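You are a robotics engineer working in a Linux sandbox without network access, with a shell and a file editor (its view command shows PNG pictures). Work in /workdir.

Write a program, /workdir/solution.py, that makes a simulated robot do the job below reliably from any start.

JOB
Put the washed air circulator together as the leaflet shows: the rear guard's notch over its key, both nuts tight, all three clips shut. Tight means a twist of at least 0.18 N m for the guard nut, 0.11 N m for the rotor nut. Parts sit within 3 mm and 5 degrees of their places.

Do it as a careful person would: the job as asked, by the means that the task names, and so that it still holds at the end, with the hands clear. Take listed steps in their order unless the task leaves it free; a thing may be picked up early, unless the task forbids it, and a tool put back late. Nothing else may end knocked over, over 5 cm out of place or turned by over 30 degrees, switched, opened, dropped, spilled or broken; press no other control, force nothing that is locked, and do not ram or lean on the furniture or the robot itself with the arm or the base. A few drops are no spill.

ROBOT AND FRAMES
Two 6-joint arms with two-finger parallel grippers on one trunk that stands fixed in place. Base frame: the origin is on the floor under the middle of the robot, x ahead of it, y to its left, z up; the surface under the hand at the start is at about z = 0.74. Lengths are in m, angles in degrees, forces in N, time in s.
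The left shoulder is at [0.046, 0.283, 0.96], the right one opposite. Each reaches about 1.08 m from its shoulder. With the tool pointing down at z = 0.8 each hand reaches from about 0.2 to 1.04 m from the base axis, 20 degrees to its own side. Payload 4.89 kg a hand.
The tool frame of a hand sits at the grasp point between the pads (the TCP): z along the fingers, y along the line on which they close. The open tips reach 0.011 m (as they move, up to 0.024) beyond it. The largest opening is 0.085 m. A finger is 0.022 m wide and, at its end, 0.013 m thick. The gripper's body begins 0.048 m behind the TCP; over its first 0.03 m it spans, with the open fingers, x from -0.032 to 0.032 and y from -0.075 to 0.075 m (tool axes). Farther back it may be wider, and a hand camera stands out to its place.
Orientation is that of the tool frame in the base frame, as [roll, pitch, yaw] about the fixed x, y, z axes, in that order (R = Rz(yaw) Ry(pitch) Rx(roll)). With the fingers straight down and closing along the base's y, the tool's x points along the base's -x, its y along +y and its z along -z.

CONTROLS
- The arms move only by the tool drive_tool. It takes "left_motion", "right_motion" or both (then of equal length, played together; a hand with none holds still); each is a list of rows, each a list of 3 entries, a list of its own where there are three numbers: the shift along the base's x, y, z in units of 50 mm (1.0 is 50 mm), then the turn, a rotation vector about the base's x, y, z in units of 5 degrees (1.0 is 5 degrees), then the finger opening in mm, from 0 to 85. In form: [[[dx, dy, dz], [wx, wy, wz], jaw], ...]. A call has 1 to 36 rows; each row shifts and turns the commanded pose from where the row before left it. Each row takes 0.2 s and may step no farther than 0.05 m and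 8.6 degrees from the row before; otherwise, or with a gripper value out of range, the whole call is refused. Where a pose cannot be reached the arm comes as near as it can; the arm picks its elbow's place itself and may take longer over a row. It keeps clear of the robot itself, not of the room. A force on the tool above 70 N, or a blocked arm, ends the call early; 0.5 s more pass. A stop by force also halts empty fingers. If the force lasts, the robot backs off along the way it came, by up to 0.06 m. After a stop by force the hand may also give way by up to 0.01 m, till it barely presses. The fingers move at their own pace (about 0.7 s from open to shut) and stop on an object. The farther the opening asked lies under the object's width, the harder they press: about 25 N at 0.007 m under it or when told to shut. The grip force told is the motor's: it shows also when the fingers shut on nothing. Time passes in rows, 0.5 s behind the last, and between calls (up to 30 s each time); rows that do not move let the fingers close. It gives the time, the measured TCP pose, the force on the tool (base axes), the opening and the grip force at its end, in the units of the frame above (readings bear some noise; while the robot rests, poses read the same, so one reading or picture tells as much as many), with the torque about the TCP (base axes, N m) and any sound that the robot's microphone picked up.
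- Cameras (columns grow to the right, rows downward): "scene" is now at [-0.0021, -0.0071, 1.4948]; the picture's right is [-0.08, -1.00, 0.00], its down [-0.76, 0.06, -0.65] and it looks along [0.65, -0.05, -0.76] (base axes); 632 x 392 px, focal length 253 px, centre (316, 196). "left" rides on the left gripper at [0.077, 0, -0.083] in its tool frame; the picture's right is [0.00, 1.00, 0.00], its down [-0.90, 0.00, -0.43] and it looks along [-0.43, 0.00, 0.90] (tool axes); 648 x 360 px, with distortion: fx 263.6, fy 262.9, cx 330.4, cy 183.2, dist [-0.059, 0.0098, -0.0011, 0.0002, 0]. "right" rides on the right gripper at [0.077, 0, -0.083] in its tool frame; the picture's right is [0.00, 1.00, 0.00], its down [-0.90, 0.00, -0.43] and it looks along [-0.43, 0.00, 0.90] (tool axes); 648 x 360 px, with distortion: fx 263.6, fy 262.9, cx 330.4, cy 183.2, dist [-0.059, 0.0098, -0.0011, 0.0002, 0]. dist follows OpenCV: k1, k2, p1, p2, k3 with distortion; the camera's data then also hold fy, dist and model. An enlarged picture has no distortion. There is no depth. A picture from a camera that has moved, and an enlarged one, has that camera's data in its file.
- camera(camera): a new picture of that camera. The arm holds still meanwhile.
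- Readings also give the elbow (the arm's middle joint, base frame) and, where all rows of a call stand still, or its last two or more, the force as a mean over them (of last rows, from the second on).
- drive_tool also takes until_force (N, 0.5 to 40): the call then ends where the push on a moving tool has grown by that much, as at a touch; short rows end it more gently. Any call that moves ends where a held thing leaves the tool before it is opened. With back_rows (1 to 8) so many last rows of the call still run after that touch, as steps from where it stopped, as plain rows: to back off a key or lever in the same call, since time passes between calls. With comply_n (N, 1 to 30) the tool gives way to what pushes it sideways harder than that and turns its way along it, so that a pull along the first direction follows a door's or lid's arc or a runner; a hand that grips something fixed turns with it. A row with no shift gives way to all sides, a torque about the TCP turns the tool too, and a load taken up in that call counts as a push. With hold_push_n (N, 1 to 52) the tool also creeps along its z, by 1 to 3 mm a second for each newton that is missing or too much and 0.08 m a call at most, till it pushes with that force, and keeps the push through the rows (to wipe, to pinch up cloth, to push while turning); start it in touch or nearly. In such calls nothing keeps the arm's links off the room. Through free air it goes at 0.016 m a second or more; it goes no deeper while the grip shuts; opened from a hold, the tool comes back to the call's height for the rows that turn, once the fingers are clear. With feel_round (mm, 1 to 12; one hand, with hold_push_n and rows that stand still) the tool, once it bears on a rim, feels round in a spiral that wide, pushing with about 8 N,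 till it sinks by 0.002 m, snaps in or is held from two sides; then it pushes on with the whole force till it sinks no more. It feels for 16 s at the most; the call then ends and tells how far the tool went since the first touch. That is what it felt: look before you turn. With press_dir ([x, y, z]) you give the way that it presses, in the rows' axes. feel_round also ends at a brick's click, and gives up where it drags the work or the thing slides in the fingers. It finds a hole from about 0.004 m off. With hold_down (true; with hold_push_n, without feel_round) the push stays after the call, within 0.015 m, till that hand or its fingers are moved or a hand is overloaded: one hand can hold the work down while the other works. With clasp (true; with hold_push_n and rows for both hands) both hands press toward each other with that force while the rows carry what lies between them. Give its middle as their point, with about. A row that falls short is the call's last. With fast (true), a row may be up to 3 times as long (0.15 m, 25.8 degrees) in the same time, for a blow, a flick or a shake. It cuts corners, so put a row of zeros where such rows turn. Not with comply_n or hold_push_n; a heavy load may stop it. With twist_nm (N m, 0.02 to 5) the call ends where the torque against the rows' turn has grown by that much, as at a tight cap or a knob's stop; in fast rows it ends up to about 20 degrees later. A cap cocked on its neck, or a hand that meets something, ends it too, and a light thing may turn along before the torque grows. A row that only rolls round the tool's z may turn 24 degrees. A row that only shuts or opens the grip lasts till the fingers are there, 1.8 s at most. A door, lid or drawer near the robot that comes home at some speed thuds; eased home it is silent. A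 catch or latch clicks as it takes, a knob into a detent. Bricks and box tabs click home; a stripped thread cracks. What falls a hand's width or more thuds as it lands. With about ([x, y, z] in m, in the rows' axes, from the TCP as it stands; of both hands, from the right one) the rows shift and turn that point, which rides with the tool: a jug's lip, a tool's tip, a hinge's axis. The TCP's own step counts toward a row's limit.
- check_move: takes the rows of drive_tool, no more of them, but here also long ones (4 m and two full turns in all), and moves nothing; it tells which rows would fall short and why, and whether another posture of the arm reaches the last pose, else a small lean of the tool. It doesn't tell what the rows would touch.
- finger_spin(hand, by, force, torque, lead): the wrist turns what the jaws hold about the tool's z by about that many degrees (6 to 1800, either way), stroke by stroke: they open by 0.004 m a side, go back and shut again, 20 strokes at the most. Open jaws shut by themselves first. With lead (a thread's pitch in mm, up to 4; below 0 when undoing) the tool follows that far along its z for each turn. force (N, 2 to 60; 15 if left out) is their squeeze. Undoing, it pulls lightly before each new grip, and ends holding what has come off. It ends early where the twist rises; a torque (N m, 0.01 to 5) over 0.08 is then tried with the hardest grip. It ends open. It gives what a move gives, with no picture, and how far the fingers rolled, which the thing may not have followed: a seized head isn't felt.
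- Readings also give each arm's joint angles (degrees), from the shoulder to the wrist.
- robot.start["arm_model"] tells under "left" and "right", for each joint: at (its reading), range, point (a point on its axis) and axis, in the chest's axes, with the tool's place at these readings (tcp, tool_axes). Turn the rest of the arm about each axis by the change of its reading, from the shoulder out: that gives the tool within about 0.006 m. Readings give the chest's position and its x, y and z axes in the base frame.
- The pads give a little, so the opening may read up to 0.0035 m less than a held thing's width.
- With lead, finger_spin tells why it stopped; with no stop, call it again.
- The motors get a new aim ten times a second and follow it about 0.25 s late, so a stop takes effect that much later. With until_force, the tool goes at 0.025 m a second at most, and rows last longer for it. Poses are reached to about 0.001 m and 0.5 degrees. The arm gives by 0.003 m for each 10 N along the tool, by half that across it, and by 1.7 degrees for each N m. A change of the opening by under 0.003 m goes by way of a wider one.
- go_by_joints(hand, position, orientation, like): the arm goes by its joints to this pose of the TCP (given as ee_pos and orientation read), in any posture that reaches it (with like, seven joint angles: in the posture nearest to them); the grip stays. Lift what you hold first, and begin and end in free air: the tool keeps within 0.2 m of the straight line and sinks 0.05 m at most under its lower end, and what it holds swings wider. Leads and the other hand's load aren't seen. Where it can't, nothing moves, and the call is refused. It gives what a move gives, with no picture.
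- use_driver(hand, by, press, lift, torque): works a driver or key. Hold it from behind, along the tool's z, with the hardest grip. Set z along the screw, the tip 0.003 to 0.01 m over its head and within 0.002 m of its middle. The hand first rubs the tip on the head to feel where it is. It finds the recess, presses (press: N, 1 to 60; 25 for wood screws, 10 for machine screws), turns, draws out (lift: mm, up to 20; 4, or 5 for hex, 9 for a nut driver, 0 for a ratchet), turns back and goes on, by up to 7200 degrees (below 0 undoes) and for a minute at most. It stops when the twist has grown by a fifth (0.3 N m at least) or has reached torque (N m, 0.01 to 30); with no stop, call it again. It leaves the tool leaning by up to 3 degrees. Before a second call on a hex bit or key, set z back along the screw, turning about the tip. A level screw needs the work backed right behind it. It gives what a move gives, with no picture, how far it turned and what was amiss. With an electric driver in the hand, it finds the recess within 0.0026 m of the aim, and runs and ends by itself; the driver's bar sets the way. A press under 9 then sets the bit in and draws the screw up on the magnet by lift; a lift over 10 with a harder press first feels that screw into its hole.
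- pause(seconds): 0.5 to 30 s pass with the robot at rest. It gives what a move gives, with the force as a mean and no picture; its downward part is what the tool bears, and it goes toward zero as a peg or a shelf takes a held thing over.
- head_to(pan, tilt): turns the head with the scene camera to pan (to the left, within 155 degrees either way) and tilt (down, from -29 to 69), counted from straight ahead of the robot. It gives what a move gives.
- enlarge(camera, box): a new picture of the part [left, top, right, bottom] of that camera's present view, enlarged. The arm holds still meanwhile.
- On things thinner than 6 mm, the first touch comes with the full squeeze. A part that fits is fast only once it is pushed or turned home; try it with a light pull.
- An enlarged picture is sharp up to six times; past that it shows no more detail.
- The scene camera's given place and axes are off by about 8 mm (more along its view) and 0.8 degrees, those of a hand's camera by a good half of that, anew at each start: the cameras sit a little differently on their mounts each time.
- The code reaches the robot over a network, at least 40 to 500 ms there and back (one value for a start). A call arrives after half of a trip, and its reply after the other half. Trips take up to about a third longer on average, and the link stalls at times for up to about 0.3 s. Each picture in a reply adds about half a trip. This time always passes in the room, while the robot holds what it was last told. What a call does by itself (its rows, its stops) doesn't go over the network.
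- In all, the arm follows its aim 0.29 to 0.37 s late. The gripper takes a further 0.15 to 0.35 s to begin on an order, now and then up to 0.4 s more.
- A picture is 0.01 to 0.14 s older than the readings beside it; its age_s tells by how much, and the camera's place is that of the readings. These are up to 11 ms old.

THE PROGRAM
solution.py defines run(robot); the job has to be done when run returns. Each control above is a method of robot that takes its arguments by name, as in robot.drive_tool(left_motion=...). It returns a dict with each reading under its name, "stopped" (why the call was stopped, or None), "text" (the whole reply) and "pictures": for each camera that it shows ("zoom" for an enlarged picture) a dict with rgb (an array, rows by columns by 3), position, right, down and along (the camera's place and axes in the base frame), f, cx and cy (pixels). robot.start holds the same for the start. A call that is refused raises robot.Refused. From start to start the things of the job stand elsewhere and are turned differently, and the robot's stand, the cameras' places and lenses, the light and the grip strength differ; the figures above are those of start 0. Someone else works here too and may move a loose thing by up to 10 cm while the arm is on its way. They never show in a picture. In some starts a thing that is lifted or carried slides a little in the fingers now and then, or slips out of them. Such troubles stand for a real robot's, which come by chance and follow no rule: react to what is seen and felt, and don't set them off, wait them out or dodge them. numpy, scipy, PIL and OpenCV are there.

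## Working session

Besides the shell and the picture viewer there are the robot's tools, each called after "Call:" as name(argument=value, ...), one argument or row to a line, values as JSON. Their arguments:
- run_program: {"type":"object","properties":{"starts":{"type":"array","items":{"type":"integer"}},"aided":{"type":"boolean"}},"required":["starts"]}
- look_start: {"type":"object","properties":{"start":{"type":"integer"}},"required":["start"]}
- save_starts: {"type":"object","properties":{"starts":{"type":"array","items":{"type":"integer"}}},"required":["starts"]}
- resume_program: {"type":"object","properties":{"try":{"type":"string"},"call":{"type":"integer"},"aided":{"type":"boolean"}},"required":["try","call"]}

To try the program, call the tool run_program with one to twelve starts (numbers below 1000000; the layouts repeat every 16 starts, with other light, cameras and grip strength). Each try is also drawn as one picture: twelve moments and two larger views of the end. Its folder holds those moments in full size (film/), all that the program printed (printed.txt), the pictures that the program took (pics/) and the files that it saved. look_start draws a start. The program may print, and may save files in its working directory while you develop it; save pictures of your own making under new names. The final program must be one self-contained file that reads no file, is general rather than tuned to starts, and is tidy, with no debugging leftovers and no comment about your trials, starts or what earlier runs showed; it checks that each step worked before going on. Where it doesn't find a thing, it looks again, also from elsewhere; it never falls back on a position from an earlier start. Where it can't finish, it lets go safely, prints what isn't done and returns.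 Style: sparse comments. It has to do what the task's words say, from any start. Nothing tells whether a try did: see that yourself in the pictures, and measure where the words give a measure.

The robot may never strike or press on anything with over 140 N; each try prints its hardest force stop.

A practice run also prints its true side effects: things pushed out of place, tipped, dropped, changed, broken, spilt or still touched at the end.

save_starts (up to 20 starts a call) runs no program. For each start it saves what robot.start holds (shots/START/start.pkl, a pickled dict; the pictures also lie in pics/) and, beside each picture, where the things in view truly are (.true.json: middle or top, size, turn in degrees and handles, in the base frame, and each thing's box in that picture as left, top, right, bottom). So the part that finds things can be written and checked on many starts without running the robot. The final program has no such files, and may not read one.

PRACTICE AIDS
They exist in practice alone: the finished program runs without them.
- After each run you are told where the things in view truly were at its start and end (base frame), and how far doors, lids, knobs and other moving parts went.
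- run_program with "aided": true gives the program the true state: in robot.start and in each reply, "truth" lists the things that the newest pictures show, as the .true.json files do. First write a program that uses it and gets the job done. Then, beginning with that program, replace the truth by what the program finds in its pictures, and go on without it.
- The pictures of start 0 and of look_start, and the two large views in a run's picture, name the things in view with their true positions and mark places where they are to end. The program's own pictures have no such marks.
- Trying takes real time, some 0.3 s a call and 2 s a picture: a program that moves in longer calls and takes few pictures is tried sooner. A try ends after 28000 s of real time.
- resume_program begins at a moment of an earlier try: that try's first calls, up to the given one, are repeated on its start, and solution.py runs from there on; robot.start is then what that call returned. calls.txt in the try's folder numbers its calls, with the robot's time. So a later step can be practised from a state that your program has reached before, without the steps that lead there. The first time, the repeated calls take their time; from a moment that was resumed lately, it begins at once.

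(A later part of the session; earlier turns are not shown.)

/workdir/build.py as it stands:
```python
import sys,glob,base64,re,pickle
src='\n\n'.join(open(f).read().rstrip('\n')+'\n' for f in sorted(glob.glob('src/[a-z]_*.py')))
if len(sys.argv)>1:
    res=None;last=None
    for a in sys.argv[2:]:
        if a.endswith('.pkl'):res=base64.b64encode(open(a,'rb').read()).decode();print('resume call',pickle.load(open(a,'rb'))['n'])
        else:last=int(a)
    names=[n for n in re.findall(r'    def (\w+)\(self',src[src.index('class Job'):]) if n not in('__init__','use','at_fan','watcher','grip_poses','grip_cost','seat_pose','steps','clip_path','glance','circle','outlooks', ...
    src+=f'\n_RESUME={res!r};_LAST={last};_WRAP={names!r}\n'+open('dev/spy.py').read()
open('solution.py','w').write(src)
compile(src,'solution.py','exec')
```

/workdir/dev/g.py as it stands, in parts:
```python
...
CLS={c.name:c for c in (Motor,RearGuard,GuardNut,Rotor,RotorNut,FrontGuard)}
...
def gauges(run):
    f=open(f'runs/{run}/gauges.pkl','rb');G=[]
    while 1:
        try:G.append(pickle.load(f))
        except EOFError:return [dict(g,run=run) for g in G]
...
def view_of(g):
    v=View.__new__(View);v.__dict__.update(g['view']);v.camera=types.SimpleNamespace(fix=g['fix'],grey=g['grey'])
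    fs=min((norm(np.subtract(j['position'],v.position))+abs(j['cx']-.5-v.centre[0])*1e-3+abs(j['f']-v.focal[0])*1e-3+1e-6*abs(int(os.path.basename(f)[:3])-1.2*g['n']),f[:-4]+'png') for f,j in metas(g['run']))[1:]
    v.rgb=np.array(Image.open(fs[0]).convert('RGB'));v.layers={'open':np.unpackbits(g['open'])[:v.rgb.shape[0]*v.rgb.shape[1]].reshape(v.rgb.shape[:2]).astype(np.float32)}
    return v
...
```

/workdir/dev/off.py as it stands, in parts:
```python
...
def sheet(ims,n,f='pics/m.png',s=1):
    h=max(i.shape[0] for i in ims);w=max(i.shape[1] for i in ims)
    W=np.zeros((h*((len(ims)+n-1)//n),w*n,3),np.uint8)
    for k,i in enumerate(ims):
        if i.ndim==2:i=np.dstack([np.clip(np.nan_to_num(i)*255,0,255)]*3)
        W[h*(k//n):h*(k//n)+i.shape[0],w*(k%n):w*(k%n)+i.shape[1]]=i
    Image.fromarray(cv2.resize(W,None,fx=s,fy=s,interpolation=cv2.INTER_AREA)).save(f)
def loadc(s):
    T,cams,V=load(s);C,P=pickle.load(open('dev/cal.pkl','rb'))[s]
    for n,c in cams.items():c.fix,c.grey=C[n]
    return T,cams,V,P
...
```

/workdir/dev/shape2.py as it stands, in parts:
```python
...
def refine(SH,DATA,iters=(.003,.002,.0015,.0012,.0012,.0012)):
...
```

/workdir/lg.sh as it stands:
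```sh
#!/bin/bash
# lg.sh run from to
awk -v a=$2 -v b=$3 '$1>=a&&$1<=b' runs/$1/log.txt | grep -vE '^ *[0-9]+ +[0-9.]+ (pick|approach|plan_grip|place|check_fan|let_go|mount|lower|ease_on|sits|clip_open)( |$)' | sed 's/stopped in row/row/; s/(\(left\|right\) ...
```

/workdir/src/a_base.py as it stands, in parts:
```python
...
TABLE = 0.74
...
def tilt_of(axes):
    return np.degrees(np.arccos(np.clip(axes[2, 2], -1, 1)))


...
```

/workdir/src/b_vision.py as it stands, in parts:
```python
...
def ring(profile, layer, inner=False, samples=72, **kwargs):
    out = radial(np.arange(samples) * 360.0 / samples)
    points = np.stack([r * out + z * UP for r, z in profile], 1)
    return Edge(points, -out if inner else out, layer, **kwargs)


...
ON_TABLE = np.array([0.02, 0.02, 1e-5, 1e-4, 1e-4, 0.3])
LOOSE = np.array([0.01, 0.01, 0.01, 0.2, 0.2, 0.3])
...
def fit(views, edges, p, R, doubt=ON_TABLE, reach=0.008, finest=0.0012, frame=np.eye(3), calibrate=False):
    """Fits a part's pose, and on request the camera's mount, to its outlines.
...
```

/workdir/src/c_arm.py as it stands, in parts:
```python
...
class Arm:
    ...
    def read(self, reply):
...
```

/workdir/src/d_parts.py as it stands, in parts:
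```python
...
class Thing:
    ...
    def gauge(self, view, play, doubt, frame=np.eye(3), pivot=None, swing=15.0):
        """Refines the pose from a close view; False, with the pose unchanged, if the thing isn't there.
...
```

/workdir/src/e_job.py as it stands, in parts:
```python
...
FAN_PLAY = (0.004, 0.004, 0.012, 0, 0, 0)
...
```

View /workdir/runs/019_start3/film.png

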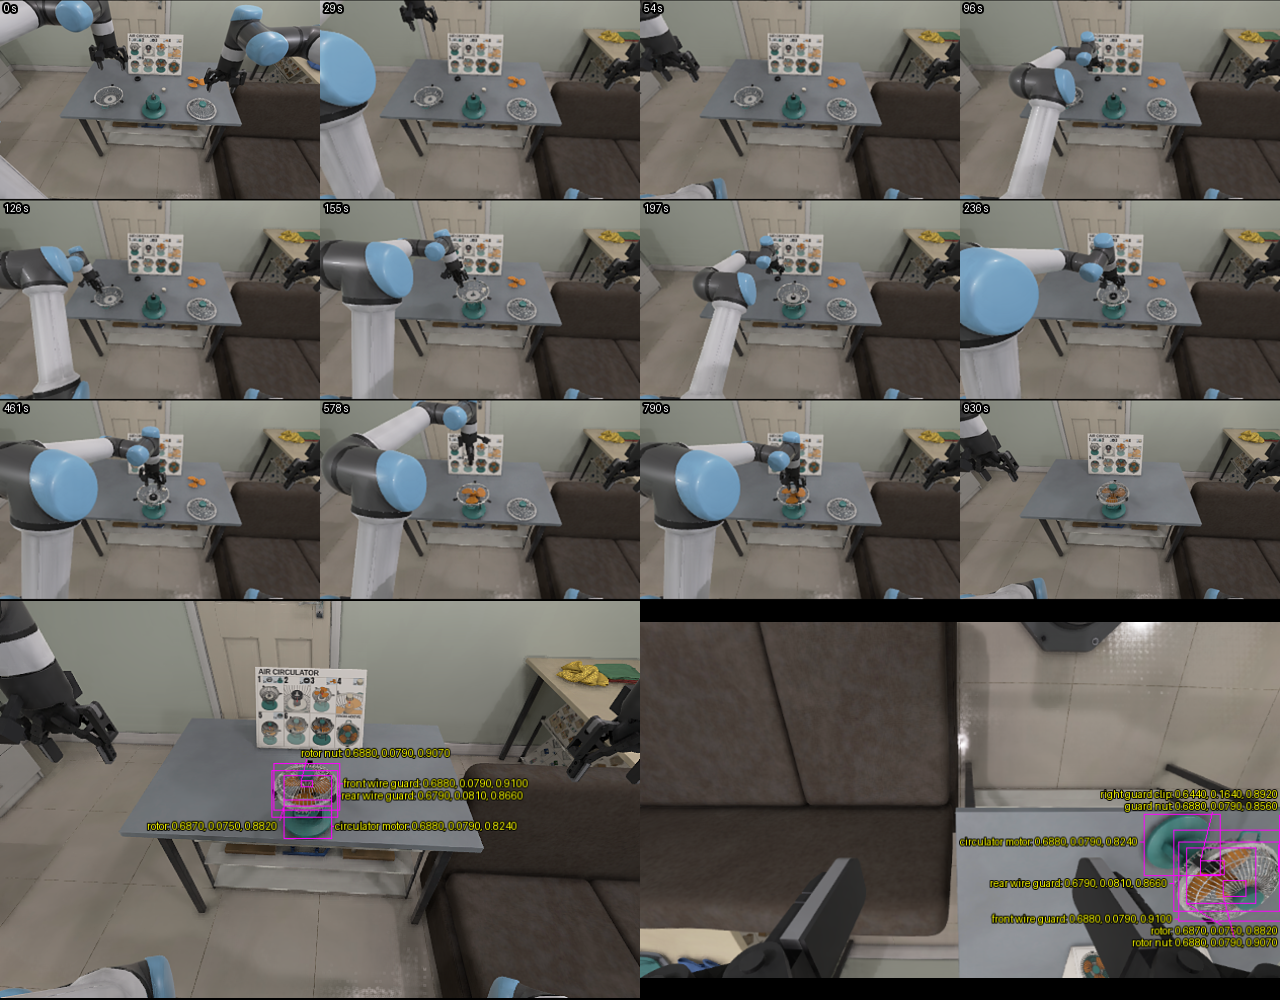

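```bash
cd /workdir && ./lg.sh 019_start3 60 290 200
```

```text
 62 140.2 gauge motor ok [77 86 80] p [686.5 79.9 0. ] moved [-0.2 0.4 -0. ] tilt 0.0 | err [-0.5 0.9 0.5] tt 0 dyaw -0.9
 64 144.3 gauge rear guard HELD ok [90 91 97 93 50 50] p [687. 79.4 195.6] moved [ 0.3 0.1 -0.6] tilt 0.3 | err [-0.6 0.4 -0.4] tt 0 dyaw -0.5
 67 149.7 gauge rear guard HELD ok [92 64 90 87 50 50] p [686.5 80.3 132.9] moved [-0.1 -0. -0.2] tilt 0.1 | err [-0.9 0.5 -0.1] tt 0 dyaw 0.0
 70 155.0 feel [-0.2 -0.2 -0.7] [ 7. -4. 2.]
 72 158.2 gauge rear guard HELD ok [84 70 95 62 50 50] p [686.7 78.8 107.3] moved [-0.4 -0.7 2. ] tilt 1.2 | err [-0.5 -0.7 -0.6] tt 1 dyaw -0.0
 72 158.2 -> lower False
 74 162.9 gauge rear guard HELD ok [89 91 97 91 14 0] p [687. 78.5 197.7] moved [-0.2 0.1 0.1] tilt 1.5 | err [-1.1 0.4 -0.1] tt 2 dyaw -3.3
 76 167.8 gauge motor ok [77 87 80] p [686.1 79.6 0. ] moved [-0.4 -0.3 -0. ] tilt 0.0 | err [-0.9 0.6 0.5] tt 0 dyaw -0.9
 78 172.0 gauge rear guard HELD ok [89 93 95 93 50 50] p [686. 79.4 195.1] moved [-0.1 -0. -0.5] tilt 0.4 | err [-1.6 -0. 0.1] tt 0 dyaw 0.1
 83 179.8 gauge rear guard HELD ok [90 70 93 89 50 58] p [687.8 79.8 132.7] moved [ 0.4 -0. 0.2] tilt 0.2 | err [-0.7 -0.1 -0.3] tt 0 dyaw -0.6
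 85 183.8 feel [ 0.1 0.1 -0.8] [ 6. -1. 0.]
 87 187.2 gauge rear guard HELD ok [88 72 97 60 57 66] p [685.6 79.9 104.9] moved [ 0.2 0. -0.1] tilt 0.4 | err [-1. 0.2 -0.1] tt 0 dyaw 0.0
 87 187.2 -> lower True
 90 191.5 gauge rear guard ok [84 85 97 62 85 92] p [685.5 79.6 104.5] moved [-0.1 -0.2 -0.3] tilt 0.2 | err [-1. -0.2 -0.5] tt 0 dyaw 0.2
 90 191.5 -> sits True
 90 191.5 ===== 2 guard nut on
 91 192.9 -> left lean 15 (6, 23)
 93 195.9 gauge guard nut ok [86 97 87] p [996.8 230.7 0. ] moved [0.4 0.4 0. ] tilt 0.0 | err [-1.2 0.7 -0.5] tt 0
 98 204.6 gauge guard nut HELD ok [94 98 92] p [998.9 230.5 27.9] moved [ 2.3 -0.4 -1.7] tilt 1.4 | err [ 0.7 -0.5 -1.6] tt 0
 100 211.9 gauge rear guard ok [100 77 100 60 100 95] p [685.9 80.4 104.5] moved [ 0.4 0.8 -0. ] tilt 0.2 | err [-0.6 0.6 -0.5] tt 0 dyaw 0.2
 102 214.8 gauge guard nut HELD ok [94 98 87] p [685.1 82.1 198.3] moved [-1.5 0.8 1.2] tilt 0.4 | err [-0.8 0.1 -0.2] tt 1
 105 219.8 gauge guard nut HELD ok [92 90 75] p [687.3 79.3 132.1] moved [ 1.1 -0.6 -0.5] tilt 1.1 | err [ 0.2 0.4 -1.4] tt 1
 107 223.6 > drive_tool {'until_force': 3} row 7 FORCE{} z 0.892 gap 0.0456 F [0.3, -1.9, -0.2]
 108 229.8 > drive_tool {'hold_push_n': 6, 'feel_round': 3, 'press_dir': [0, 0, -1]} row 3 (left hand): it sank and bears again, or is held from two sides; the commanded pose is now th {'the left tool
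 109 231.1 > drive_tool {'until_force': 3} row 1 FORCE{} z 0.8864 gap 0.0456 F [0.0, 1.0, 0.2]
 109 231.1 -> lower True
 112 234.3 gauge guard nut ok [80 95 79] p [685.4 79.6 116.9] moved [-2. 0.6 1.7] tilt 1.2 | err [-1.4 0.6 0.4] tt 0
 112 234.3 -> sits True
 112 234.3 ===== 3 guard nut tight
 113 235.7 tighten guard nut
 113 235.7 -> left lean 1 (0, 23)
 115 237.7 gauge guard nut ok [80 87 69] p [685.2 79.6 117.8] moved [-0.2 0. 0.8] tilt 1.3 | err [-1.6 0.6 1.3] tt 0
 118 310.7 > finger_spin {'hand': 'left', 'by': 900, 'lead': 1.5, 'torque': 0.23} None {'fingers rolled': 900.0, 'strokes': 7} z 0.8818 gap 0.0675 F [-0.3, -0.3, 0.2]
 119 312.5 -> left lean 1 (1, 11)
 121 314.0 gauge guard nut ok [79 90 69] p [685.1 79.6 115.1] moved [-0.1 -0.1 -2.7] tilt 2.4 | err [-1.6 0.6 1.6] tt 0
 124 389.0 > finger_spin {'hand': 'left', 'by': 900, 'lead': 1.5, 'torque': 0.23} None {'fingers rolled': 900.0, 'strokes': 7} z 0.8785 gap 0.0676 F [-0.2, -0.5, 0.2]
 125 390.8 -> left lean 2 (1, 11)
 127 392.4 gauge guard nut ok [75 83 76] p [684.7 79.8 112.1] moved [-0.4 0.2 -3. ] tilt 2.3 | err [-2. 0.7 1.5] tt 0
 130 437.3 > finger_spin {'hand': 'left', 'by': 900, 'lead': 1.5, 'torque': 0.23} the twist at the wrist rose to the torque asked for {'fingers rolled': 354.0, 'strokes': 5} z 0.8777 gap 0.0675 F [-0.
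 132 439.1 gauge guard nut ok [79 90 81] p [684.8 80.2 110.8] moved [ 0.2 0.4 -1.3] tilt 2.3 | err [-1.9 1.2 2.3] tt 0
 132 439.1 -> left lean 2 (1, 11)
 134 441.4 gauge guard nut ok [75 83 81] p [684.6 79.8 111.5] moved [-0.2 -0.4 0.7] tilt 2.8 | err [-2. 0.8 3. ] tt 0
 137 459.6 > finger_spin {'hand': 'left', 'by': 900, 'lead': 1.5, 'torque': 0.23} the twist at the wrist rose to the torque asked for {'fingers rolled': 0.0, 'strokes': 2} z 0.8777 gap 0.0679 F [0.3, 
 139 461.4 gauge guard nut ok [80 88 86] p [685.1 79.6 110.7] moved [ 0.5 -0.2 -0.8] tilt 1.9 | err [-1.7 0.6 2.2] tt 0
 139 461.4 -> left lean 2 (1, 11)
 141 463.5 gauge guard nut ok [73 84 77] p [684.8 79.8 110.8] moved [-0.3 0.2 0.1] tilt 2.1 | err [-1.9 0.8 2.2] tt 0
 144 482.3 > finger_spin {'hand': 'left', 'by': 900, 'lead': 1.5, 'torque': 0.23} the twist at the wrist rose to the torque asked for {'fingers rolled': 0.0, 'strokes': 2} z 0.8761 gap 0.0667 F [-0.4,
 146 484.1 gauge guard nut ok [77 88 77] p [684.6 79.9 111. ] moved [-0.2 0.1 0.2] tilt 2.4 | err [-2.1 0.9 2.5] tt 0
 146 484.1 -> left lean 2 (0, 23)
 148 486.0 gauge guard nut ok [73 86 77] p [684.7 80. 111.2] moved [0.1 0.1 0.2] tilt 2.3 | err [-2. 0.9 2.7] tt 0
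 151 503.9 > finger_spin {'hand': 'left', 'by': 900, 'lead': 1.5, 'torque': 0.23} the twist at the wrist rose to the torque asked for {'fingers rolled': 0.0, 'strokes': 2} z 0.877 gap 0.0683 F [0.3, 0
 153 505.7 gauge guard nut ok [81 88 80] p [685.2 79.8 110.4] moved [ 0.5 -0.2 -0.8] tilt 2.0 | err [-1.6 0.8 1.9] tt 0
 153 505.7 ===== 4 rotor on
 154 507.1 -> right lean 15 (6, 21)
 157 516.3 gauge rotor ok [ 99 100] p [ 984. -210.3 -0. ] moved [ 0. 0.1 -0. ] tilt 0.0 | err [-0.] tt 0
 162 524.2 gauge rotor HELD ok [ 89 100] p [ 984.4 -211.1 30.3] moved [ 0.8 -0.5 0.2] tilt 0.3 | err [0.3] tt 0
 164 530.4 gauge rear guard ok [100 72 8 0 58 50] p [686.7 80.6 104.5] moved [0.9 0.2 0. ] tilt 0.2 | err [ 0.2 0.9 -0.5] tt 0 dyaw -0.2
 166 533.8 gauge rotor HELD ok [ 91 100] p [686.7 79.9 197.4] moved [ 0.3 -0.3 -0.3] tilt 0.1 | err [0.4] tt 0
 170 542.3 > drive_tool {'until_force': 3} row 17 FORCE{} z 0.9246 gap 0.0356 F [0.7, -1.5, -0.3]
 171 548.7 > drive_tool {'hold_push_n': 6, 'feel_round': 3, 'press_dir': [0, 0, -1]} row 3 (right hand): it sank and bears again, or is held from two sides; the commanded pose is now t {'the right too
 172 549.8 -> lower True
 175 553.2 gauge rotor ok [98 54] p [686.9 79.6 127.8] moved [0.2 0.3 0. ] tilt 0.2 | err [-0.2] tt 0
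 175 553.2 -> sits True
 175 553.2 ===== 5 rotor nut on
 176 554.5 -> left lean 5 (3, 20)
 179 565.0 gauge rotor nut ok [97] p [877.8 25.1 -0. ] moved [-0.1 -0.3 -0. ] tilt 0.0 | err [-0.2 0.1 -0.5] tt 0
 184 573.5 gauge rotor nut HELD ok [96] p [877.1 24.7 29. ] moved [-0.3 -0.2 -1.4] tilt 5.9 | err [-0.4 0.7 -1.5] tt 0
 186 578.4 gauge rear guard ok [100 72 25 8 100 95] p [686.1 79.8 104.5] moved [-0.7 -0.8 0. ] tilt 0.2 | err [-0.4 0.1 -0.5] tt 0 dyaw -0.2
 188 581.3 gauge rotor nut HELD ok [93] p [686.4 78.8 197.1] moved [-0.3 -0.4 -0.8] tilt 5.5 | err [-0.9 1.8 -2.4] tt 6
 192 587.5 > drive_tool {'until_force': 3} row 6 FORCE{} z 0.9349 gap 0.028 F [0.0, 0.0, -0.1]
 192 587.5 -> lower True
 195 590.9 gauge rotor nut ok [95] p [686.5 79.2 164. ] moved [-0.5 -0.1 0.2] tilt 0.8 | err [-0.5 0.1 0.5] tt 0
 195 590.9 -> sits True
 195 590.9 ===== 6 rotor nut tight
 196 592.1 tighten rotor nut
 196 592.1 -> left lean 1 (1, 12)
 198 597.6 gauge rotor nut ok [97] p [686.2 79.6 164.2] moved [-0.3 0.4 0.2] tilt 1.6 | err [-1. 0.6 0.7] tt 0
 201 668.5 > finger_spin {'hand': 'left', 'by': 900, 'lead': 1.25, 'torque': 0.17} None {'fingers rolled': 900.0, 'strokes': 7} z 0.9328 gap 0.0414 F [0.4, -0.4, 0.1]
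 202 670.3 -> left lean 2 (1, 12)
 204 671.9 gauge rotor nut ok [97] p [686.1 79.6 161.2] moved [-0.1 -0. -3. ] tilt 1.8 | err [-1.2 0.6 0.7] tt 0
 207 743.5 > finger_spin {'hand': 'left', 'by': 900, 'lead': 1.25, 'torque': 0.17} None {'fingers rolled': 900.0, 'strokes': 7} z 0.9282 gap 0.0413 F [-0.6, -0.3, -0.4]
 208 745.3 -> left lean 2 (1, 12)
 210 746.8 gauge rotor nut ok [98] p [686.4 79.6 158.2] moved [ 0.3 -0. -3. ] tilt 2.3 | err [-1. 0.6 0.7] tt 0
 213 789.6 > finger_spin {'hand': 'left', 'by': 900, 'lead': 1.25, 'torque': 0.17} the twist at the wrist rose to the torque asked for {'fingers rolled': 349.0, 'strokes': 5} z 0.9269 gap 0.0414 F [0.
 215 791.4 gauge rotor nut ok [95] p [686.3 79.6 156.9] moved [-0.1 0. -1.3] tilt 2.9 | err [-1.3 0.7 0.4] tt 0
 215 791.4 ===== 7 front guard on
 216 792.6 -> right lean 0 (0, 0)
 219 800.4 gauge front guard ok [100 81] p [ 709.8 -219.3 0. ] moved [-0.2 0.1 -0. ] tilt 0.0 | err [-1.2 0.7 0.5] tt 0
 224 809.4 gauge front guard HELD ok [85 59] p [ 709.8 -218.7 29.3] moved [ 0.1 0.6 -0.1] tilt 0.1 | err [-1.3 0.2 -0.2] tt 0
 226 813.8 gauge rear guard ok [100 74 0 0 58 41] p [686.8 81.1 104.5] moved [0.7 1.3 0. ] tilt 0.2 | err [ 0.3 1.4 -0.5] tt 0 dyaw -0.2
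 228 817.5 gauge front guard HELD ok [63 94] p [687.2 80.9 197.9] moved [ 0.1 -0.3 0.9] tilt 1.6 | err [-1.6 1. 0.4] tt 0
 232 822.6 gauge front guard HELD ok [ 63 100] p [687.8 81.4 154.8] moved [-0.1 0.2 0.4] tilt 0.7 | err [-1.6 0.3 1.3] tt 2
 234 825.9 > drive_tool {'until_force': 3} row 5 FORCE{} z 0.953 gap 0.0428 F [-1.1, 0.2, -0.6]
 235 833.1 > drive_tool {'hold_push_n': 6, 'feel_round': 3, 'press_dir': [0, 0, -1]} row 3 (right hand): it sank and bears again, or is held from two sides; the commanded pose is now t {'the right too
 236 834.6 > drive_tool {'until_force': 3} row 3 FORCE{} z 0.9503 gap 0.0428 F [1.1, 3.8, 1.3]
 236 834.6 -> lower False
 238 837.2 gauge front guard HELD ok [63 94] p [686.1 76.5 195.4] moved [ 2. -0.4 -0.5] tilt 1.7 | err [-1.7 0.1 0.9] tt 1
 240 841.2 gauge rear guard ok [97 65 0 0 58 50] p [687.4 80.2 104.5] moved [ 0.6 -0.9 0. ] tilt 0.2 | err [-0.1 0.6 -0.5] tt 0 dyaw 0.1
 242 844.9 gauge front guard HELD ok [60 89] p [687. 81.1 197.7] moved [0.2 0.4 1.2] tilt 1.5 | err [-1.8 -0.1 2.2] tt 2
 247 851.4 gauge front guard HELD ok [63 94] p [688.1 79.3 155.3] moved [-0.3 -0.1 -0.8] tilt 0.9 | err [-1.5 0.6 1.8] tt 3
 249 854.8 > drive_tool {'until_force': 3} row 5 FORCE{} z 0.9529 gap 0.0428 F [-2.2, 0.4, 0.1]
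 250 862.4 > drive_tool {'hold_push_n': 6, 'feel_round': 3, 'press_dir': [0, 0, -1]} row 3 (right hand): it sank and bears again, or is held from two sides; the commanded pose is now t {'the right too
 251 863.7 > drive_tool {'until_force': 3} row 2 FORCE{} z 0.9493 gap 0.0428 F [0.1, 2.1, 0.5]
 251 863.7 -> lower True
 254 866.9 gauge front guard ok [98 77] p [687.1 78.3 141.2] moved [ 1.6 -0.4 -1.1] tilt 0.1 | err [-0.8 0.4 0.7] tt 0
 254 866.9 -> sits True
 254 866.9 ===== 8 clips shut
 255 868.2 shut_clips
 255 868.2 shut_clip 0
 258 877.4 gauge front guard ok [100 0] p [687.1 78.5 141.2] moved [-0.1 0.2 -0. ] tilt 0.1 | err [-0.9 0.5 0.7] tt 0
 262 886.7 > drive_tool {} None {'heard': 'click'} z 0.917 gap 0.016 F [4.4, -3.3, -2.1]
 265 890.8 -> shut_clip True
 265 890.8 shut_clip 120
 267 894.6 gauge front guard ok [38 66] p [685.4 84.2 141.2] moved [-1.7 5.6 0. ] tilt 0.1 | err [-3.5 5.2 0.7] tt 0
 271 903.9 > drive_tool {} row 13 (left hand): the held thing left the tool; the commanded pose is now the measured one {'heard': 'click'} z 0.9182 gap 0.0137 F [0.9, 0.4, 0.5]
 274 907.3 -> shut_clip True
 274 907.3 shut_clip 240
 276 912.6 gauge front guard ok [44 81] p [686. 76.7 141.2] moved [ 0.6 -7.5 0. ] tilt 0.1 | err [-2.9 -3.3 0.7] tt 0
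 280 921.9 > drive_tool {} None {'heard': 'click'} z 0.9188 gap 0.0159 F [-2.0, -5.9, -0.2]
 283 925.7 -> shut_clip True
 283 925.7 stand_clear
 284 929.7 END
```

```bash
cd /workdir && sed -n 128,133p runs/019_start3/calls.txt | cut -c1-200; cat > solution.py <<'EOF'
import numpy as np
def run(robot):
    def d(w,j,n=1):
        return robot.drive_tool(left_motion=[[[0,0,0],[0,0,w/5],j]]*n)
    def T(j):
        rs=[d(0,j) for _ in range(4)]
        return np.mean([r['left_ft_torque'][2] for r in rs]),rs[-1]['left_orientation'][2]
    t0,y0=T(67.5);print('free',t0,y0)
    r=d(0,0);print(r['left_finger_gap'],r['left_grasp_force'])
    out=[]
    for i in range(22):
        d(1.0,0);t,y=T(0);out.append(f'{y-y0:.1f}:{t-t0:.2f}')
    print(' '.join(out))
EOF
```

```text
128 393.7 s drive_tool
129 396.9 s drive_tool
130 437.3 s finger_spin
131 439.1 s drive_tool
132 439.2 s enlarge
133 441.4 s drive_tool
```

Call:
resume_program(
  try="019_start3",
  call=130,
)

```text
start 3: the program ran to its end; ended at 558 s after 115 calls; force stops 0; side effects: deskfan nut is still touched; picture: runs/020_start3/film.png
truly, at the start (base frame, m): circulator motor middle [0.687, 0.079, 0.824], turned 90.0 degrees; rear wire guard middle [0.757, 0.38, 0.761], turned 93.0 degrees; rotor middle [0.981, -0.214, 0.754], turned 169.0 degrees; front wire guard middle [0.711, -0.22, 0.769], turned -151.0 degrees; guard nut middle [0.998, 0.23, 0.748], turned -65.0 degrees; rotor nut middle [0.878, 0.025, 0.751], turned 46.0 degrees; left guard clip middle [0.718, 0.285, 0.777], turned to -0.0 degrees (shut 90.0, open 0.0); right guard clip middle [0.707, 0.471, 0.777], turned to -0.0 degrees (shut 90.0, open 0.0)
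truly, at the end (base frame, m): circulator motor middle [0.687, 0.08, 0.824], turned 87.0 degrees; rear wire guard middle [0.677, 0.081, 0.866], turned 86.0 degrees; rotor middle [0.981, -0.214, 0.754], turned 169.0 degrees; front wire guard middle [0.711, -0.22, 0.769], turned -151.0 degrees; guard nut middle [0.687, 0.08, 0.857], turned -61.0 degrees; lower guard clip middle [0.794, 0.072, 0.882], turned to -0.0 degrees (shut 90.0, open 0.0); left guard clip middle [0.626, -0.009, 0.882], turned to -0.0 degrees (shut 90.0, open 0.0); right guard clip middle [0.64, 0.177, 0.882], turned to -0.0 degrees (shut 90.0, open 0.0)
truly, parts that move: left guard clip turns from 90 (shut) to 0 (open) degrees: -0 at the start, -0 to -0 on the way, -0 at the end; right guard clip turns from 90 (shut) to 0 (open) degrees: -0 at the start, -0 to -0 on the way, -0 at the end; lower guard clip turns from 90 (shut) to 0 (open) degrees: -0 at the start, -0 to -0 on the way, -0 at the end
free -0.0075 156.9
0.0443 24.2
0.8:-0.21 1.9:-0.22 2.7:-0.08 3.9:-0.03 4.7:-0.11 5.8:-0.10 6.8:-0.05 7.7:-0.10 9.0:-0.06 9.9:-0.04 10.9:-0.06 11.8:-0.07 12.7:-0.05 13.9:-0.05 14.8:-0.03 16.0:-0.02 17.0:-0.01 18.0:-0.01 18.9:-0.01 19.9:-0.01 20.9:-0.02 21.8:-0.02
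```

```bash
cd /workdir && cat dev/off.py | head -40; cat > dev/t14.py <<'EOF'
__name__='x';exec(open('dev/g.py').read())
np.set_printoptions(precision=1)
LEVEL=np.array([.01,.01,.01,1e-4,1e-4,.3])
for name in ('guard nut','rotor nut'):
  for run in ('019_start0','019_start1','019_start3','019_start4','019_start5','019_start10'):
    out=[];axis=None
    for g in gauges(run):
        if g['name'] in('rear guard',) and not g['held']:axis=g['p']
        if g['name']!=name or g['held'] or g['p'][2]<TABLE+.08:continue
        d=g['T'].get(name)
        if not d:continue
        v=view_of(g);t=CLS[name]();t.p=g['p0'].copy();t.gauge(v,FAN_PLAY,LEVEL)
        e=(t.p[2]+t.height/2-d['centre'][2])*1e3
        t2=CLS[name]();t2.p=np.r_[axis[:2],g['p0'][2]];ok=t2.gauge(v,(0,0,.012,0,0,0),LEVEL*[.01,.01,1,1,1,1])
        e2=(t2.p[2]+t.height/2-d['centre'][2])*1e3
        out.append(f"{(g['p'][2]+t.height/2-d['centre'][2])*1e3:.1f}/{e:.1f}/{e2:.1f}{'' if ok else '!'}")
    print(name,run[4:],' '.join(out[:9]))
EOF
python3 build.py; python3 dev/t14.py
```

```text
import pickle,glob,sys,time,types
from PIL import Image
import os
for f in sorted(glob.glob('src/[a-d]*.py')):exec(compile(open(f).read(),f,'exec'))
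np.set_printoptions(precision=4,suppress=True,linewidth=170)
def load(s):
    D=pickle.load(open(f'data/{s}.pkl','rb'));cams={};V=[]
    for l in D['log']:
        if l['arm'] not in cams:
            a=types.SimpleNamespace(p=l['p'],R=l['R'],gap=l['gap'],name=l['arm']);cams[l['arm']]=Camera(a,l['pic'])
        c=cams[l['arm']];c.arm.gap=l['gap'];v=View(c,l['pic']);v.tag=l['tag'];v.name=l['arm'];v.truth={t['name']:t for t in l['truth']};V.append(v)
    return D['T'],cams,V
STARTS=sorted(int(os.path.basename(f)[:-4]) for f in glob.glob('data/*.pkl'))
def grey_from(T,cams,V):
    m=np.array([*T['circulator motor']['centre'][:2],TABLE])
    for n,c in cams.items():
        px=[]
        for v in V:
            if v.camera is c and v.tag in('survey','start'):
                uv=v.project(m+disc(.09,.15,0)[::7]);ok=v.sample('open',uv)>.99
                px.append(v.rgb[uv[ok,1].astype(int),uv[ok,0].astype(int)])
        px=np.vstack(px).astype(float);g=np.median(px,0)
        for _ in range(4):g=px[norm(px/g-1)<.25].mean(0)
        c.grey=g.astype(np.float32)
def draw(v,edges,p,R,reach=.0012,fix=None):
    im=v.rgb.copy()
    for e in edges:
        own,uv,n,f=trace(v,e,p,R,reach,fix)
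        for a in v.project(p+own@R.T,fix):cv2.circle(im,tuple(np.round(a).astype(int)),1,(255,255,0),-1)
        for a in uv[f]:cv2.circle(im,tuple(np.round(a).astype(int)),0,(255,0,0),-1)
    return im
def sheet(ims,n,f='pics/m.png',s=1):
    h=max(i.shape[0] for i in ims);w=max(i.shape[1] for i in ims)
    W=np.zeros((h*((len(ims)+n-1)//n),w*n,3),np.uint8)
    for k,i in enumerate(ims):
        if i.ndim==2:i=np.dstack([np.clip(np.nan_to_num(i)*255,0,255)]*3)
        W[h*(k//n):h*(k//n)+i.shape[0],w*(k%n):w*(k%n)+i.shape[1]]=i
    Image.fromarray(cv2.resize(W,None,fx=s,fy=s,interpolation=cv2.INTER_AREA)).save(f)
def loadc(s):
    T,cams,V=load(s);C,P=pickle.load(open('dev/cal.pkl','rb'))[s]Traceback (most recent call last):
  File "/workdir/dev/t14.py", line 12, in <module>
    v=view_of(g);t=CLS[name]();t.p=g['p0'].copy();t.gauge(v,FAN_PLAY,LEVEL)
                                                            ^^^^^^^^
NameError: name 'FAN_PLAY' is not defined
```

```bash
cd /workdir && sed -i 's/^LEVEL=/FAN_PLAY=(0.004, 0.004, 0.012, 0, 0, 0);LEVEL=/' dev/t14.py && python3 dev/t14.py; python3 dev/g.py 019_start3:112,132,228,232,267,276
```

```text
guard nut start0 0.8/-0.1/1.5 1.1/0.2/1.8 1.4/-0.4/1.8 1.7/-0.5/1.1 2.3/0.4/1.3 2.4/0.9/1.3 2.2/0.7/1.0 2.2/0.9/1.4 2.4/0.5/1.3
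guard nut start1 0.1/0.5/0.9 1.1/0.6/-1.2 1.8/0.4/-1.3 2.1/0.7/-1.5 2.6/1.1/-1.6 2.7/1.2/-2.3 2.1/0.6/-2.0 2.3/1.3/-1.8 2.3/0.9/-1.9
guard nut start3 0.4/-0.1/0.6 1.3/0.6/1.4 1.6/0.0/1.9 1.6/0.4/0.8 2.3/1.0/1.9 3.0/1.1/2.1 2.2/0.9/2.4 2.3/1.0/1.8 2.5/1.1/1.7
guard nut start4 -1.3/-1.5/0.3 1.4/0.5/-1.3! 1.2/0.2/4.4! 1.5/0.1/4.2! 2.3/0.7/3.5! 2.4/1.1/2.3! 2.2/1.2/2.4! 2.4/1.3/2.2! 2.1/1.2/2.4!
guard nut start5 1.5/0.1/0.1 1.9/0.1/1.1 1.8/0.1/1.3 2.0/-0.0/0.7 2.7/0.9/0.5 2.9/0.7/1.0 2.6/1.0/0.4 2.8/0.7/0.5 2.4/0.7/0.6
guard nut start10 1.5/0.0/1.2 1.7/0.4/0.7 1.3/-0.1/0.7 1.4/-0.1/0.8 2.5/0.4/0.3 2.8/1.3/0.6 2.5/0.6/0.9 2.2/0.7/1.0 1.9/0.7/1.3
rotor nut start0 
rotor nut start1 
rotor nut start3 0.5/0.1/-0.9 0.7/-0.2/0.7 0.7/-0.2/0.5 0.7/-0.3/0.8 0.4/-1.1/0.1
rotor nut start4 
rotor nut start5 
rotor nut start10 
```

View /workdir/pics/m.png

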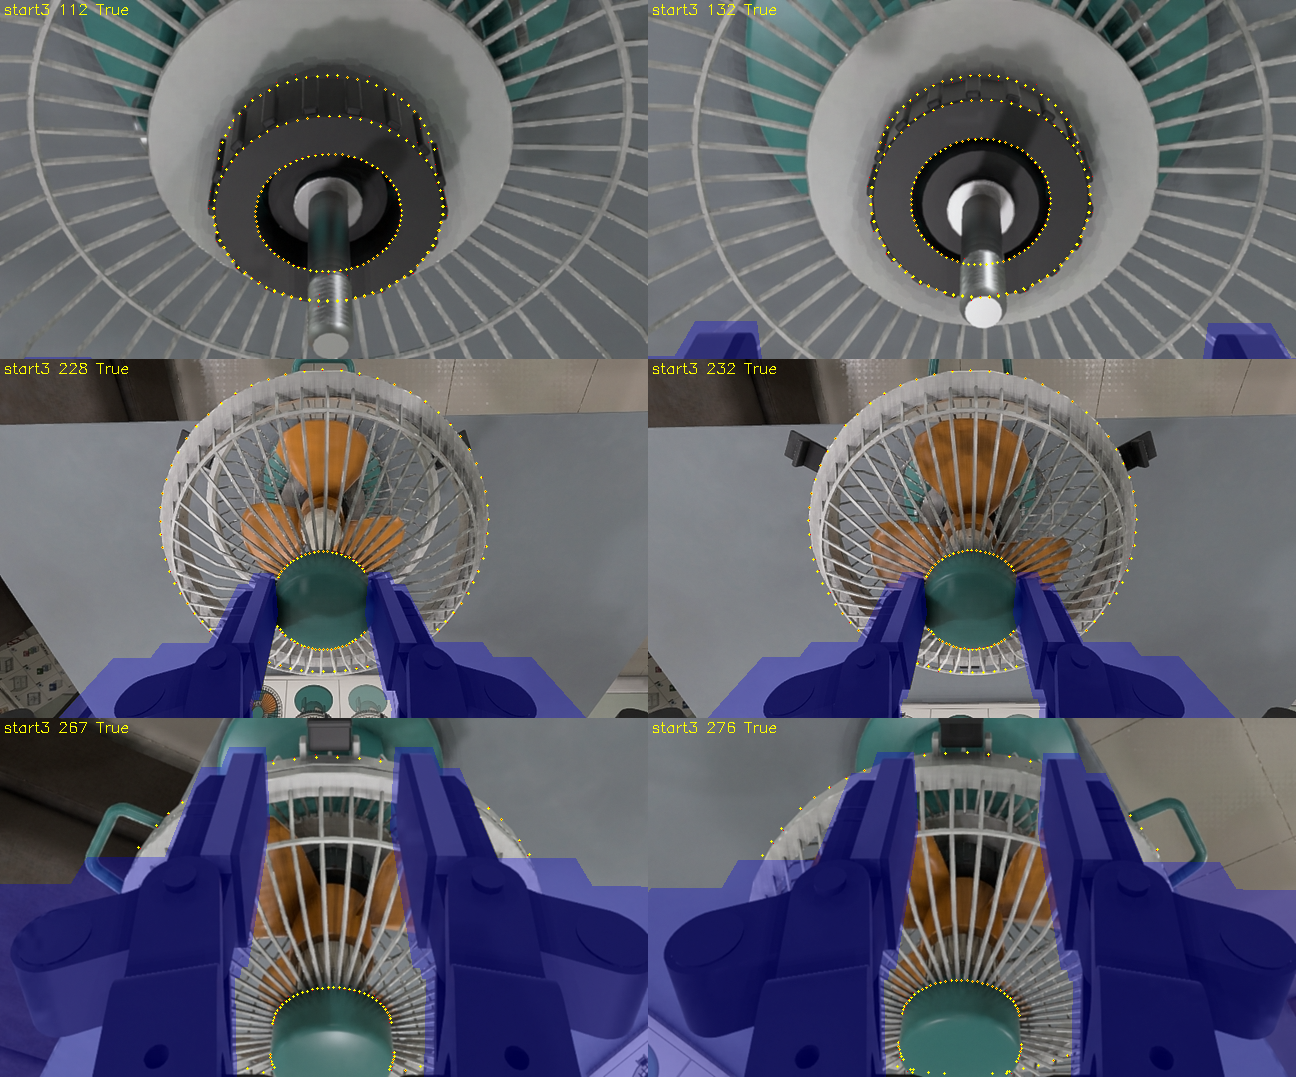

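```bash
cd /workdir && cat dev/shape2.py | head -50; cat > dev/t15.py <<'EOF'
__name__='x';exec(open('dev/g.py').read())
G={g['n']:g for g in gauges('019_start3')}
ims=[]
for n,box in ((228,(140,0,500,200)),(219,None),(254,None),(258,None)):
    im=view_of(G[n]).rgb
    if box:im=cv2.resize(im[box[1]:box[3],box[0]:box[2]],(648,360),interpolation=cv2.INTER_CUBIC)
    ims.append(im)
sheet(ims,2,s=1.2)
EOF
python3 dev/t15.py
```

```text
import sys;sys.argv=sys.argv[:1]
exec(open('dev/g.py').read())
def refine(SH,DATA,iters=(.003,.002,.0015,.0012,.0012,.0012)):
    edges=lambda:[ring(pr,l,i,reach=r,**(k[0] if k else {})) for _,pr,l,i,r,*k in SH]
    keys=[(k,j,d) for k,e in enumerate(SH) for j in range(len(e[1])) for d in (0,1)]
    get=lambda:np.array([SH[k][1][j][d] for k,j,d in keys]);x0=get();o=len(keys)
    for win in iters:
        S=np.eye(o)/.0005**2;b=(get()-x0)/.0005**2;back=[];stat={}
        for D in DATA:
            v,p,R,doubt=D;J=[];r=[];W=[]
            for k,e in enumerate(edges()):
                own,uv,nn,f=trace(v,e,p,R,win);F=lambda q:dot(v.project(q)-uv,nn);q=p+own@R.T
                m=F(q);j=np.zeros((len(m),o+6))
                alt=norm(np.c_[norm(own[:,:2]),own[:,2]][:,None]-np.array(SH[k][1])).argmin(1)
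                for d,dv in enumerate((unit(own*[1,1,0]),UP)):j[np.arange(len(m)),keys.index((k,0,d))+2*alt]=(F(q+1e-6*dv@R.T)-m)/1e-6
                for d in range(3):j[:,o+d]=(F(q+1e-6*np.eye(3)[d])-m)/1e-6;j[:,o+3+d]=(F(q+np.cross(1e-6*np.eye(3)[d],q-p))-m)/1e-6
                J.append(j);r.append(m);W.append(f/(1+(m/(.25*win))**2)/.001**2);stat.setdefault(k,[]).append(np.where(f,abs(m),1))
            J=np.vstack(J);r=np.concatenate(r);W=np.concatenate(W);H=J.T@(W[:,None]*J);g=J.T@(W*r);H[o:,o:]+=np.diag(np.r_[doubt[:5],1e-5]**-2.)
            K=np.linalg.solve(H[o:,o:],np.c_[H[o:,:o],g[o:]]);S+=H[:o,:o]-H[:o,o:]@K[:,:-1];b+=g[:o]-H[:o,o:]@K[:,-1];back.append(K)
        dx=-np.linalg.solve(S,b)
        for (k,j,d),v in zip(keys,dx):SH[k][1][j][d]+=v
        for K,D in zip(back,DATA):dy=-K[:,-1]-K[:,:-1]@dx;D[1]=D[1]+dy[:3];D[2]=turn(dy[3:])@D[2]
    for k,e in enumerate(SH):a=np.concatenate(stat[k]);print(e[0],np.round(e[1],4).tolist(),'med %.2f inl %.2f'%(np.median(a)*1e3,(a<.0007).mean()))
if __name__=='__main__':
    DATA=[]
    for s in STARTS:
        T,cams,V,P=loadc(s);DATA.append([[v for v in V if v.tag=='rear wire guard'][0],P['rear wire guard'],spin(T['rear wire guard']['yaw']-90),ON_TABLE])
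    for run in('018_start1','018_start9'):
        for g in gauges(run):
            if g['name']=='rear guard':DATA.append([view_of(g),g['p'],g['R'],LOOSE if g['held'] else ON_TABLE])
    SH=[('plate',[[.0397,.001],[.0398,.0036]],'light',False,1),('hole',[[.0152,.0002],[.0145,.0035]],'light',True,.004),('rimo',[[.0912,.035],[.0912,.042]],'light',False,1),('rimi',[[.0855,.035],[.085,.039],[.089,.042]],'light',True,.003)]
    refine(SH,DATA)
    for z,th,y in itertools.product((.0335,.0345,.0355),(.0015,.0025),(.0075,.008)):
        E=[strip([(a,yy,z),(b,yy,z)],'shade',CLIP_TURNS,.002,th,reach=.004) for a,b,yy in((.101,.109,-y),(.109,.101,y))];ms=[]
        for v,p,R,_ in DATA:
            R=fit([v],E,p,R,np.array([1e-5]*5+[.3]),.002)[1]
            for e in E:own,uv,nn,f=trace(v,e,p,R,.0012);ms.append(np.where(f,abs(dot(v.project(p+own@R.T)-uv,nn)),1))
        ms=np.concatenate(ms);print(z,th,y,'%.2f %.2f'%(np.median(ms)*1e3,(ms<.0007).mean()),end=' | ')
```

View /workdir/pics/m.png

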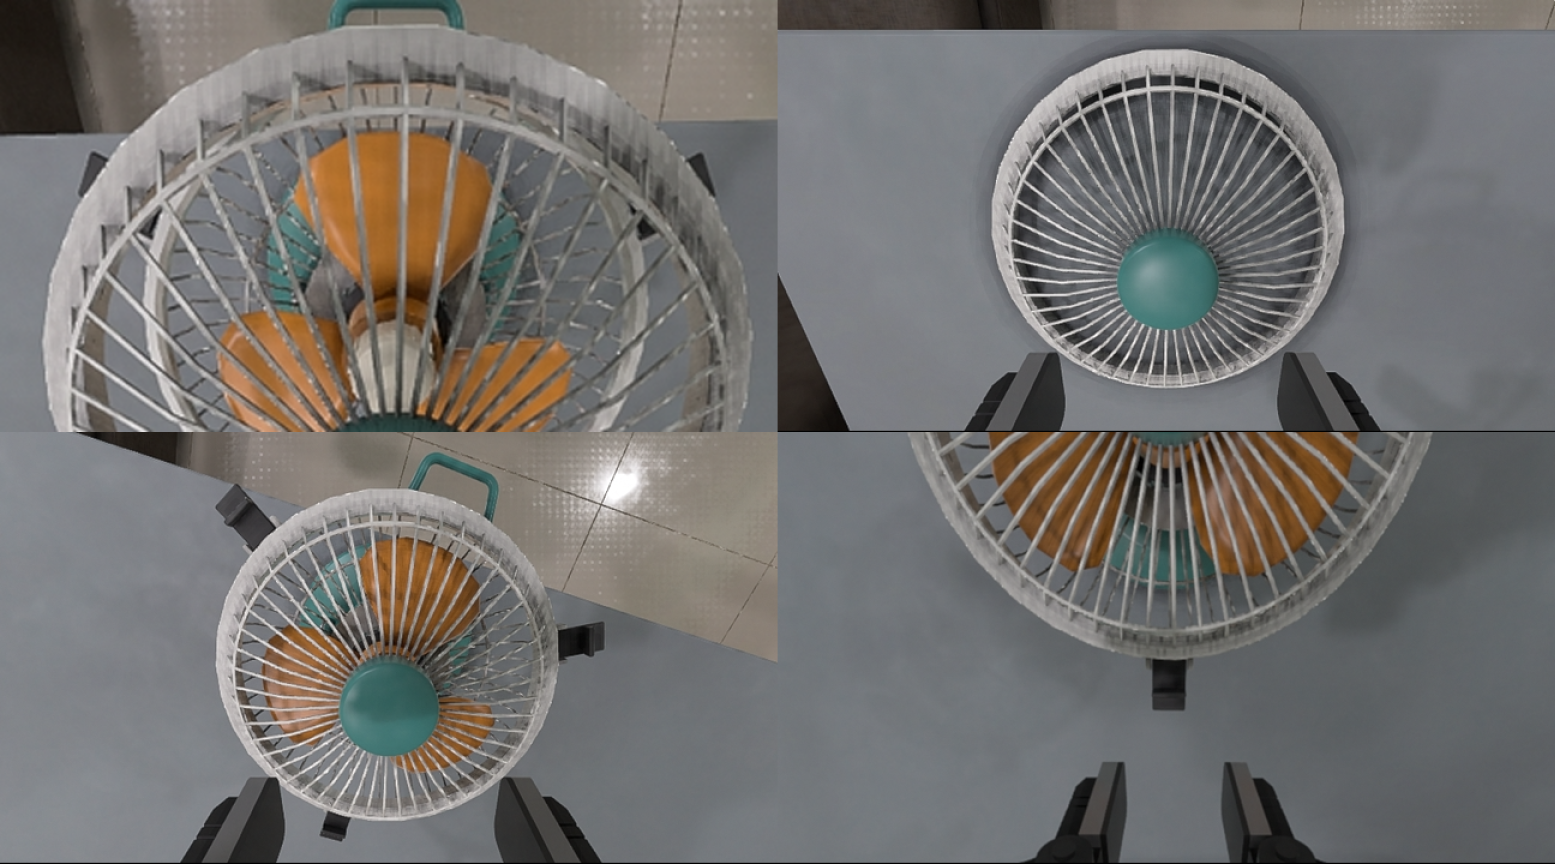

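```bash
cd /workdir && cat > dev/t16.py <<'EOF'
__name__='x';exec(open('dev/shape2.py').read())
def data():
    DATA=[]
    for s in STARTS:
        T,cams,V,P=loadc(s)
        for v in V:
            if v.tag=='front wire guard':DATA.append([v,P['front wire guard'],np.eye(3),ON_TABLE])
    n=len(DATA)
    for g in gauges('019_start3'):
        if g['name']=='front guard' and g['n']<260:
            d=g['T']['front wire guard']
            DATA.append([view_of(g),g['p'],g['R'] if d['tilt'] else np.eye(3),LOOSE if g['held'] else ON_TABLE])
    return DATA,n
for rim in ([[.0905,.005],[.0913,.009]],[[.0915,.007],[.0912,.0105]]):
    DATA,n=data()
    SH=[('rim',rim,'light',False,.004),('knob',[[0.0217, 0.0466], [0.0216, 0.0563], [0.0193, 0.0592]],'green',False,1)]
    refine(SH,DATA)
    E=[ring(pr,l,i,reach=r) for _,pr,l,i,r in SH]
    G=[g for g in gauges('019_start3') if g['name']=='front guard' and g['n']<260]
    for g,D in zip(G,DATA[n:]):
        p,R,sh,_=fit([D[0]],E,D[1],D[2],D[3],.002);d=g['T']['front wire guard']
        print(g['n'],(sh*100).astype(int),np.round((p+R[:,2]*.0295-d['centre'])*1e3,1),'tilt %.1f'%tilt_of(R),d['tilt'])
EOF
python3 dev/t16.py
```

```text
rim [[0.0904, 0.005], [0.0917, 0.0111]] med 0.15 inl 0.92
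knob [[0.0219, 0.0443], [0.0216, 0.0562], [0.0194, 0.059]] med 0.10 inl 0.94
50 [100  90] [-0.8  0.5  0.5] tilt 0.0 0
219 [100  94] [-0.9  0.7  0.5] tilt 0.0 0
224 [85 90] [-1.1  0.4 -0.1] tilt 0.1 0
228 [83 96] [-0.8  1.  -0.3] tilt 0.3 0
232 [86 96] [-0.5  0.3 -0.1] tilt 1.6 2
238 [80 96] [-1.   0.2  0.3] tilt 0.6 1
242 [80 96] [-0.6  0.3  0.3] tilt 1.3 2
247 [81 94] [-0.6  0.9  0.5] tilt 2.9 3
254 [98 88] [-0.7  0.4  0.7] tilt 0.0 0
258 [100  66] [-1.   0.6  0.6] tilt 0.0 0
rim [[0.091, 0.0071], [0.0915, 0.0117]] med 0.15 inl 0.91
knob [[0.0218, 0.0445], [0.0215, 0.0565], [0.0194, 0.0591]] med 0.10 inl 0.94
50 [100  90] [-1.   0.5  0.5] tilt 0.0 0
219 [100  94] [-1.1  0.7  0.5] tilt 0.0 0
224 [83 90] [-1.2  0.4 -0.3] tilt 0.1 0
228 [83 96] [-0.8  1.  -0.4] tilt 0.3 0
232 [85 98] [-0.5  0.3 -0.2] tilt 1.7 2
238 [78 96] [-1.   0.2  0.1] tilt 0.6 1
242 [78 96] [-0.7  0.3  0.2] tilt 1.3 2
247 [83 94] [-0.7  0.8  0.3] tilt 2.9 3
254 [98 90] [-0.9  0.4  0.6] tilt 0.0 0
258 [100  58] [-1.   0.5  0.6] tilt 0.0 0
```

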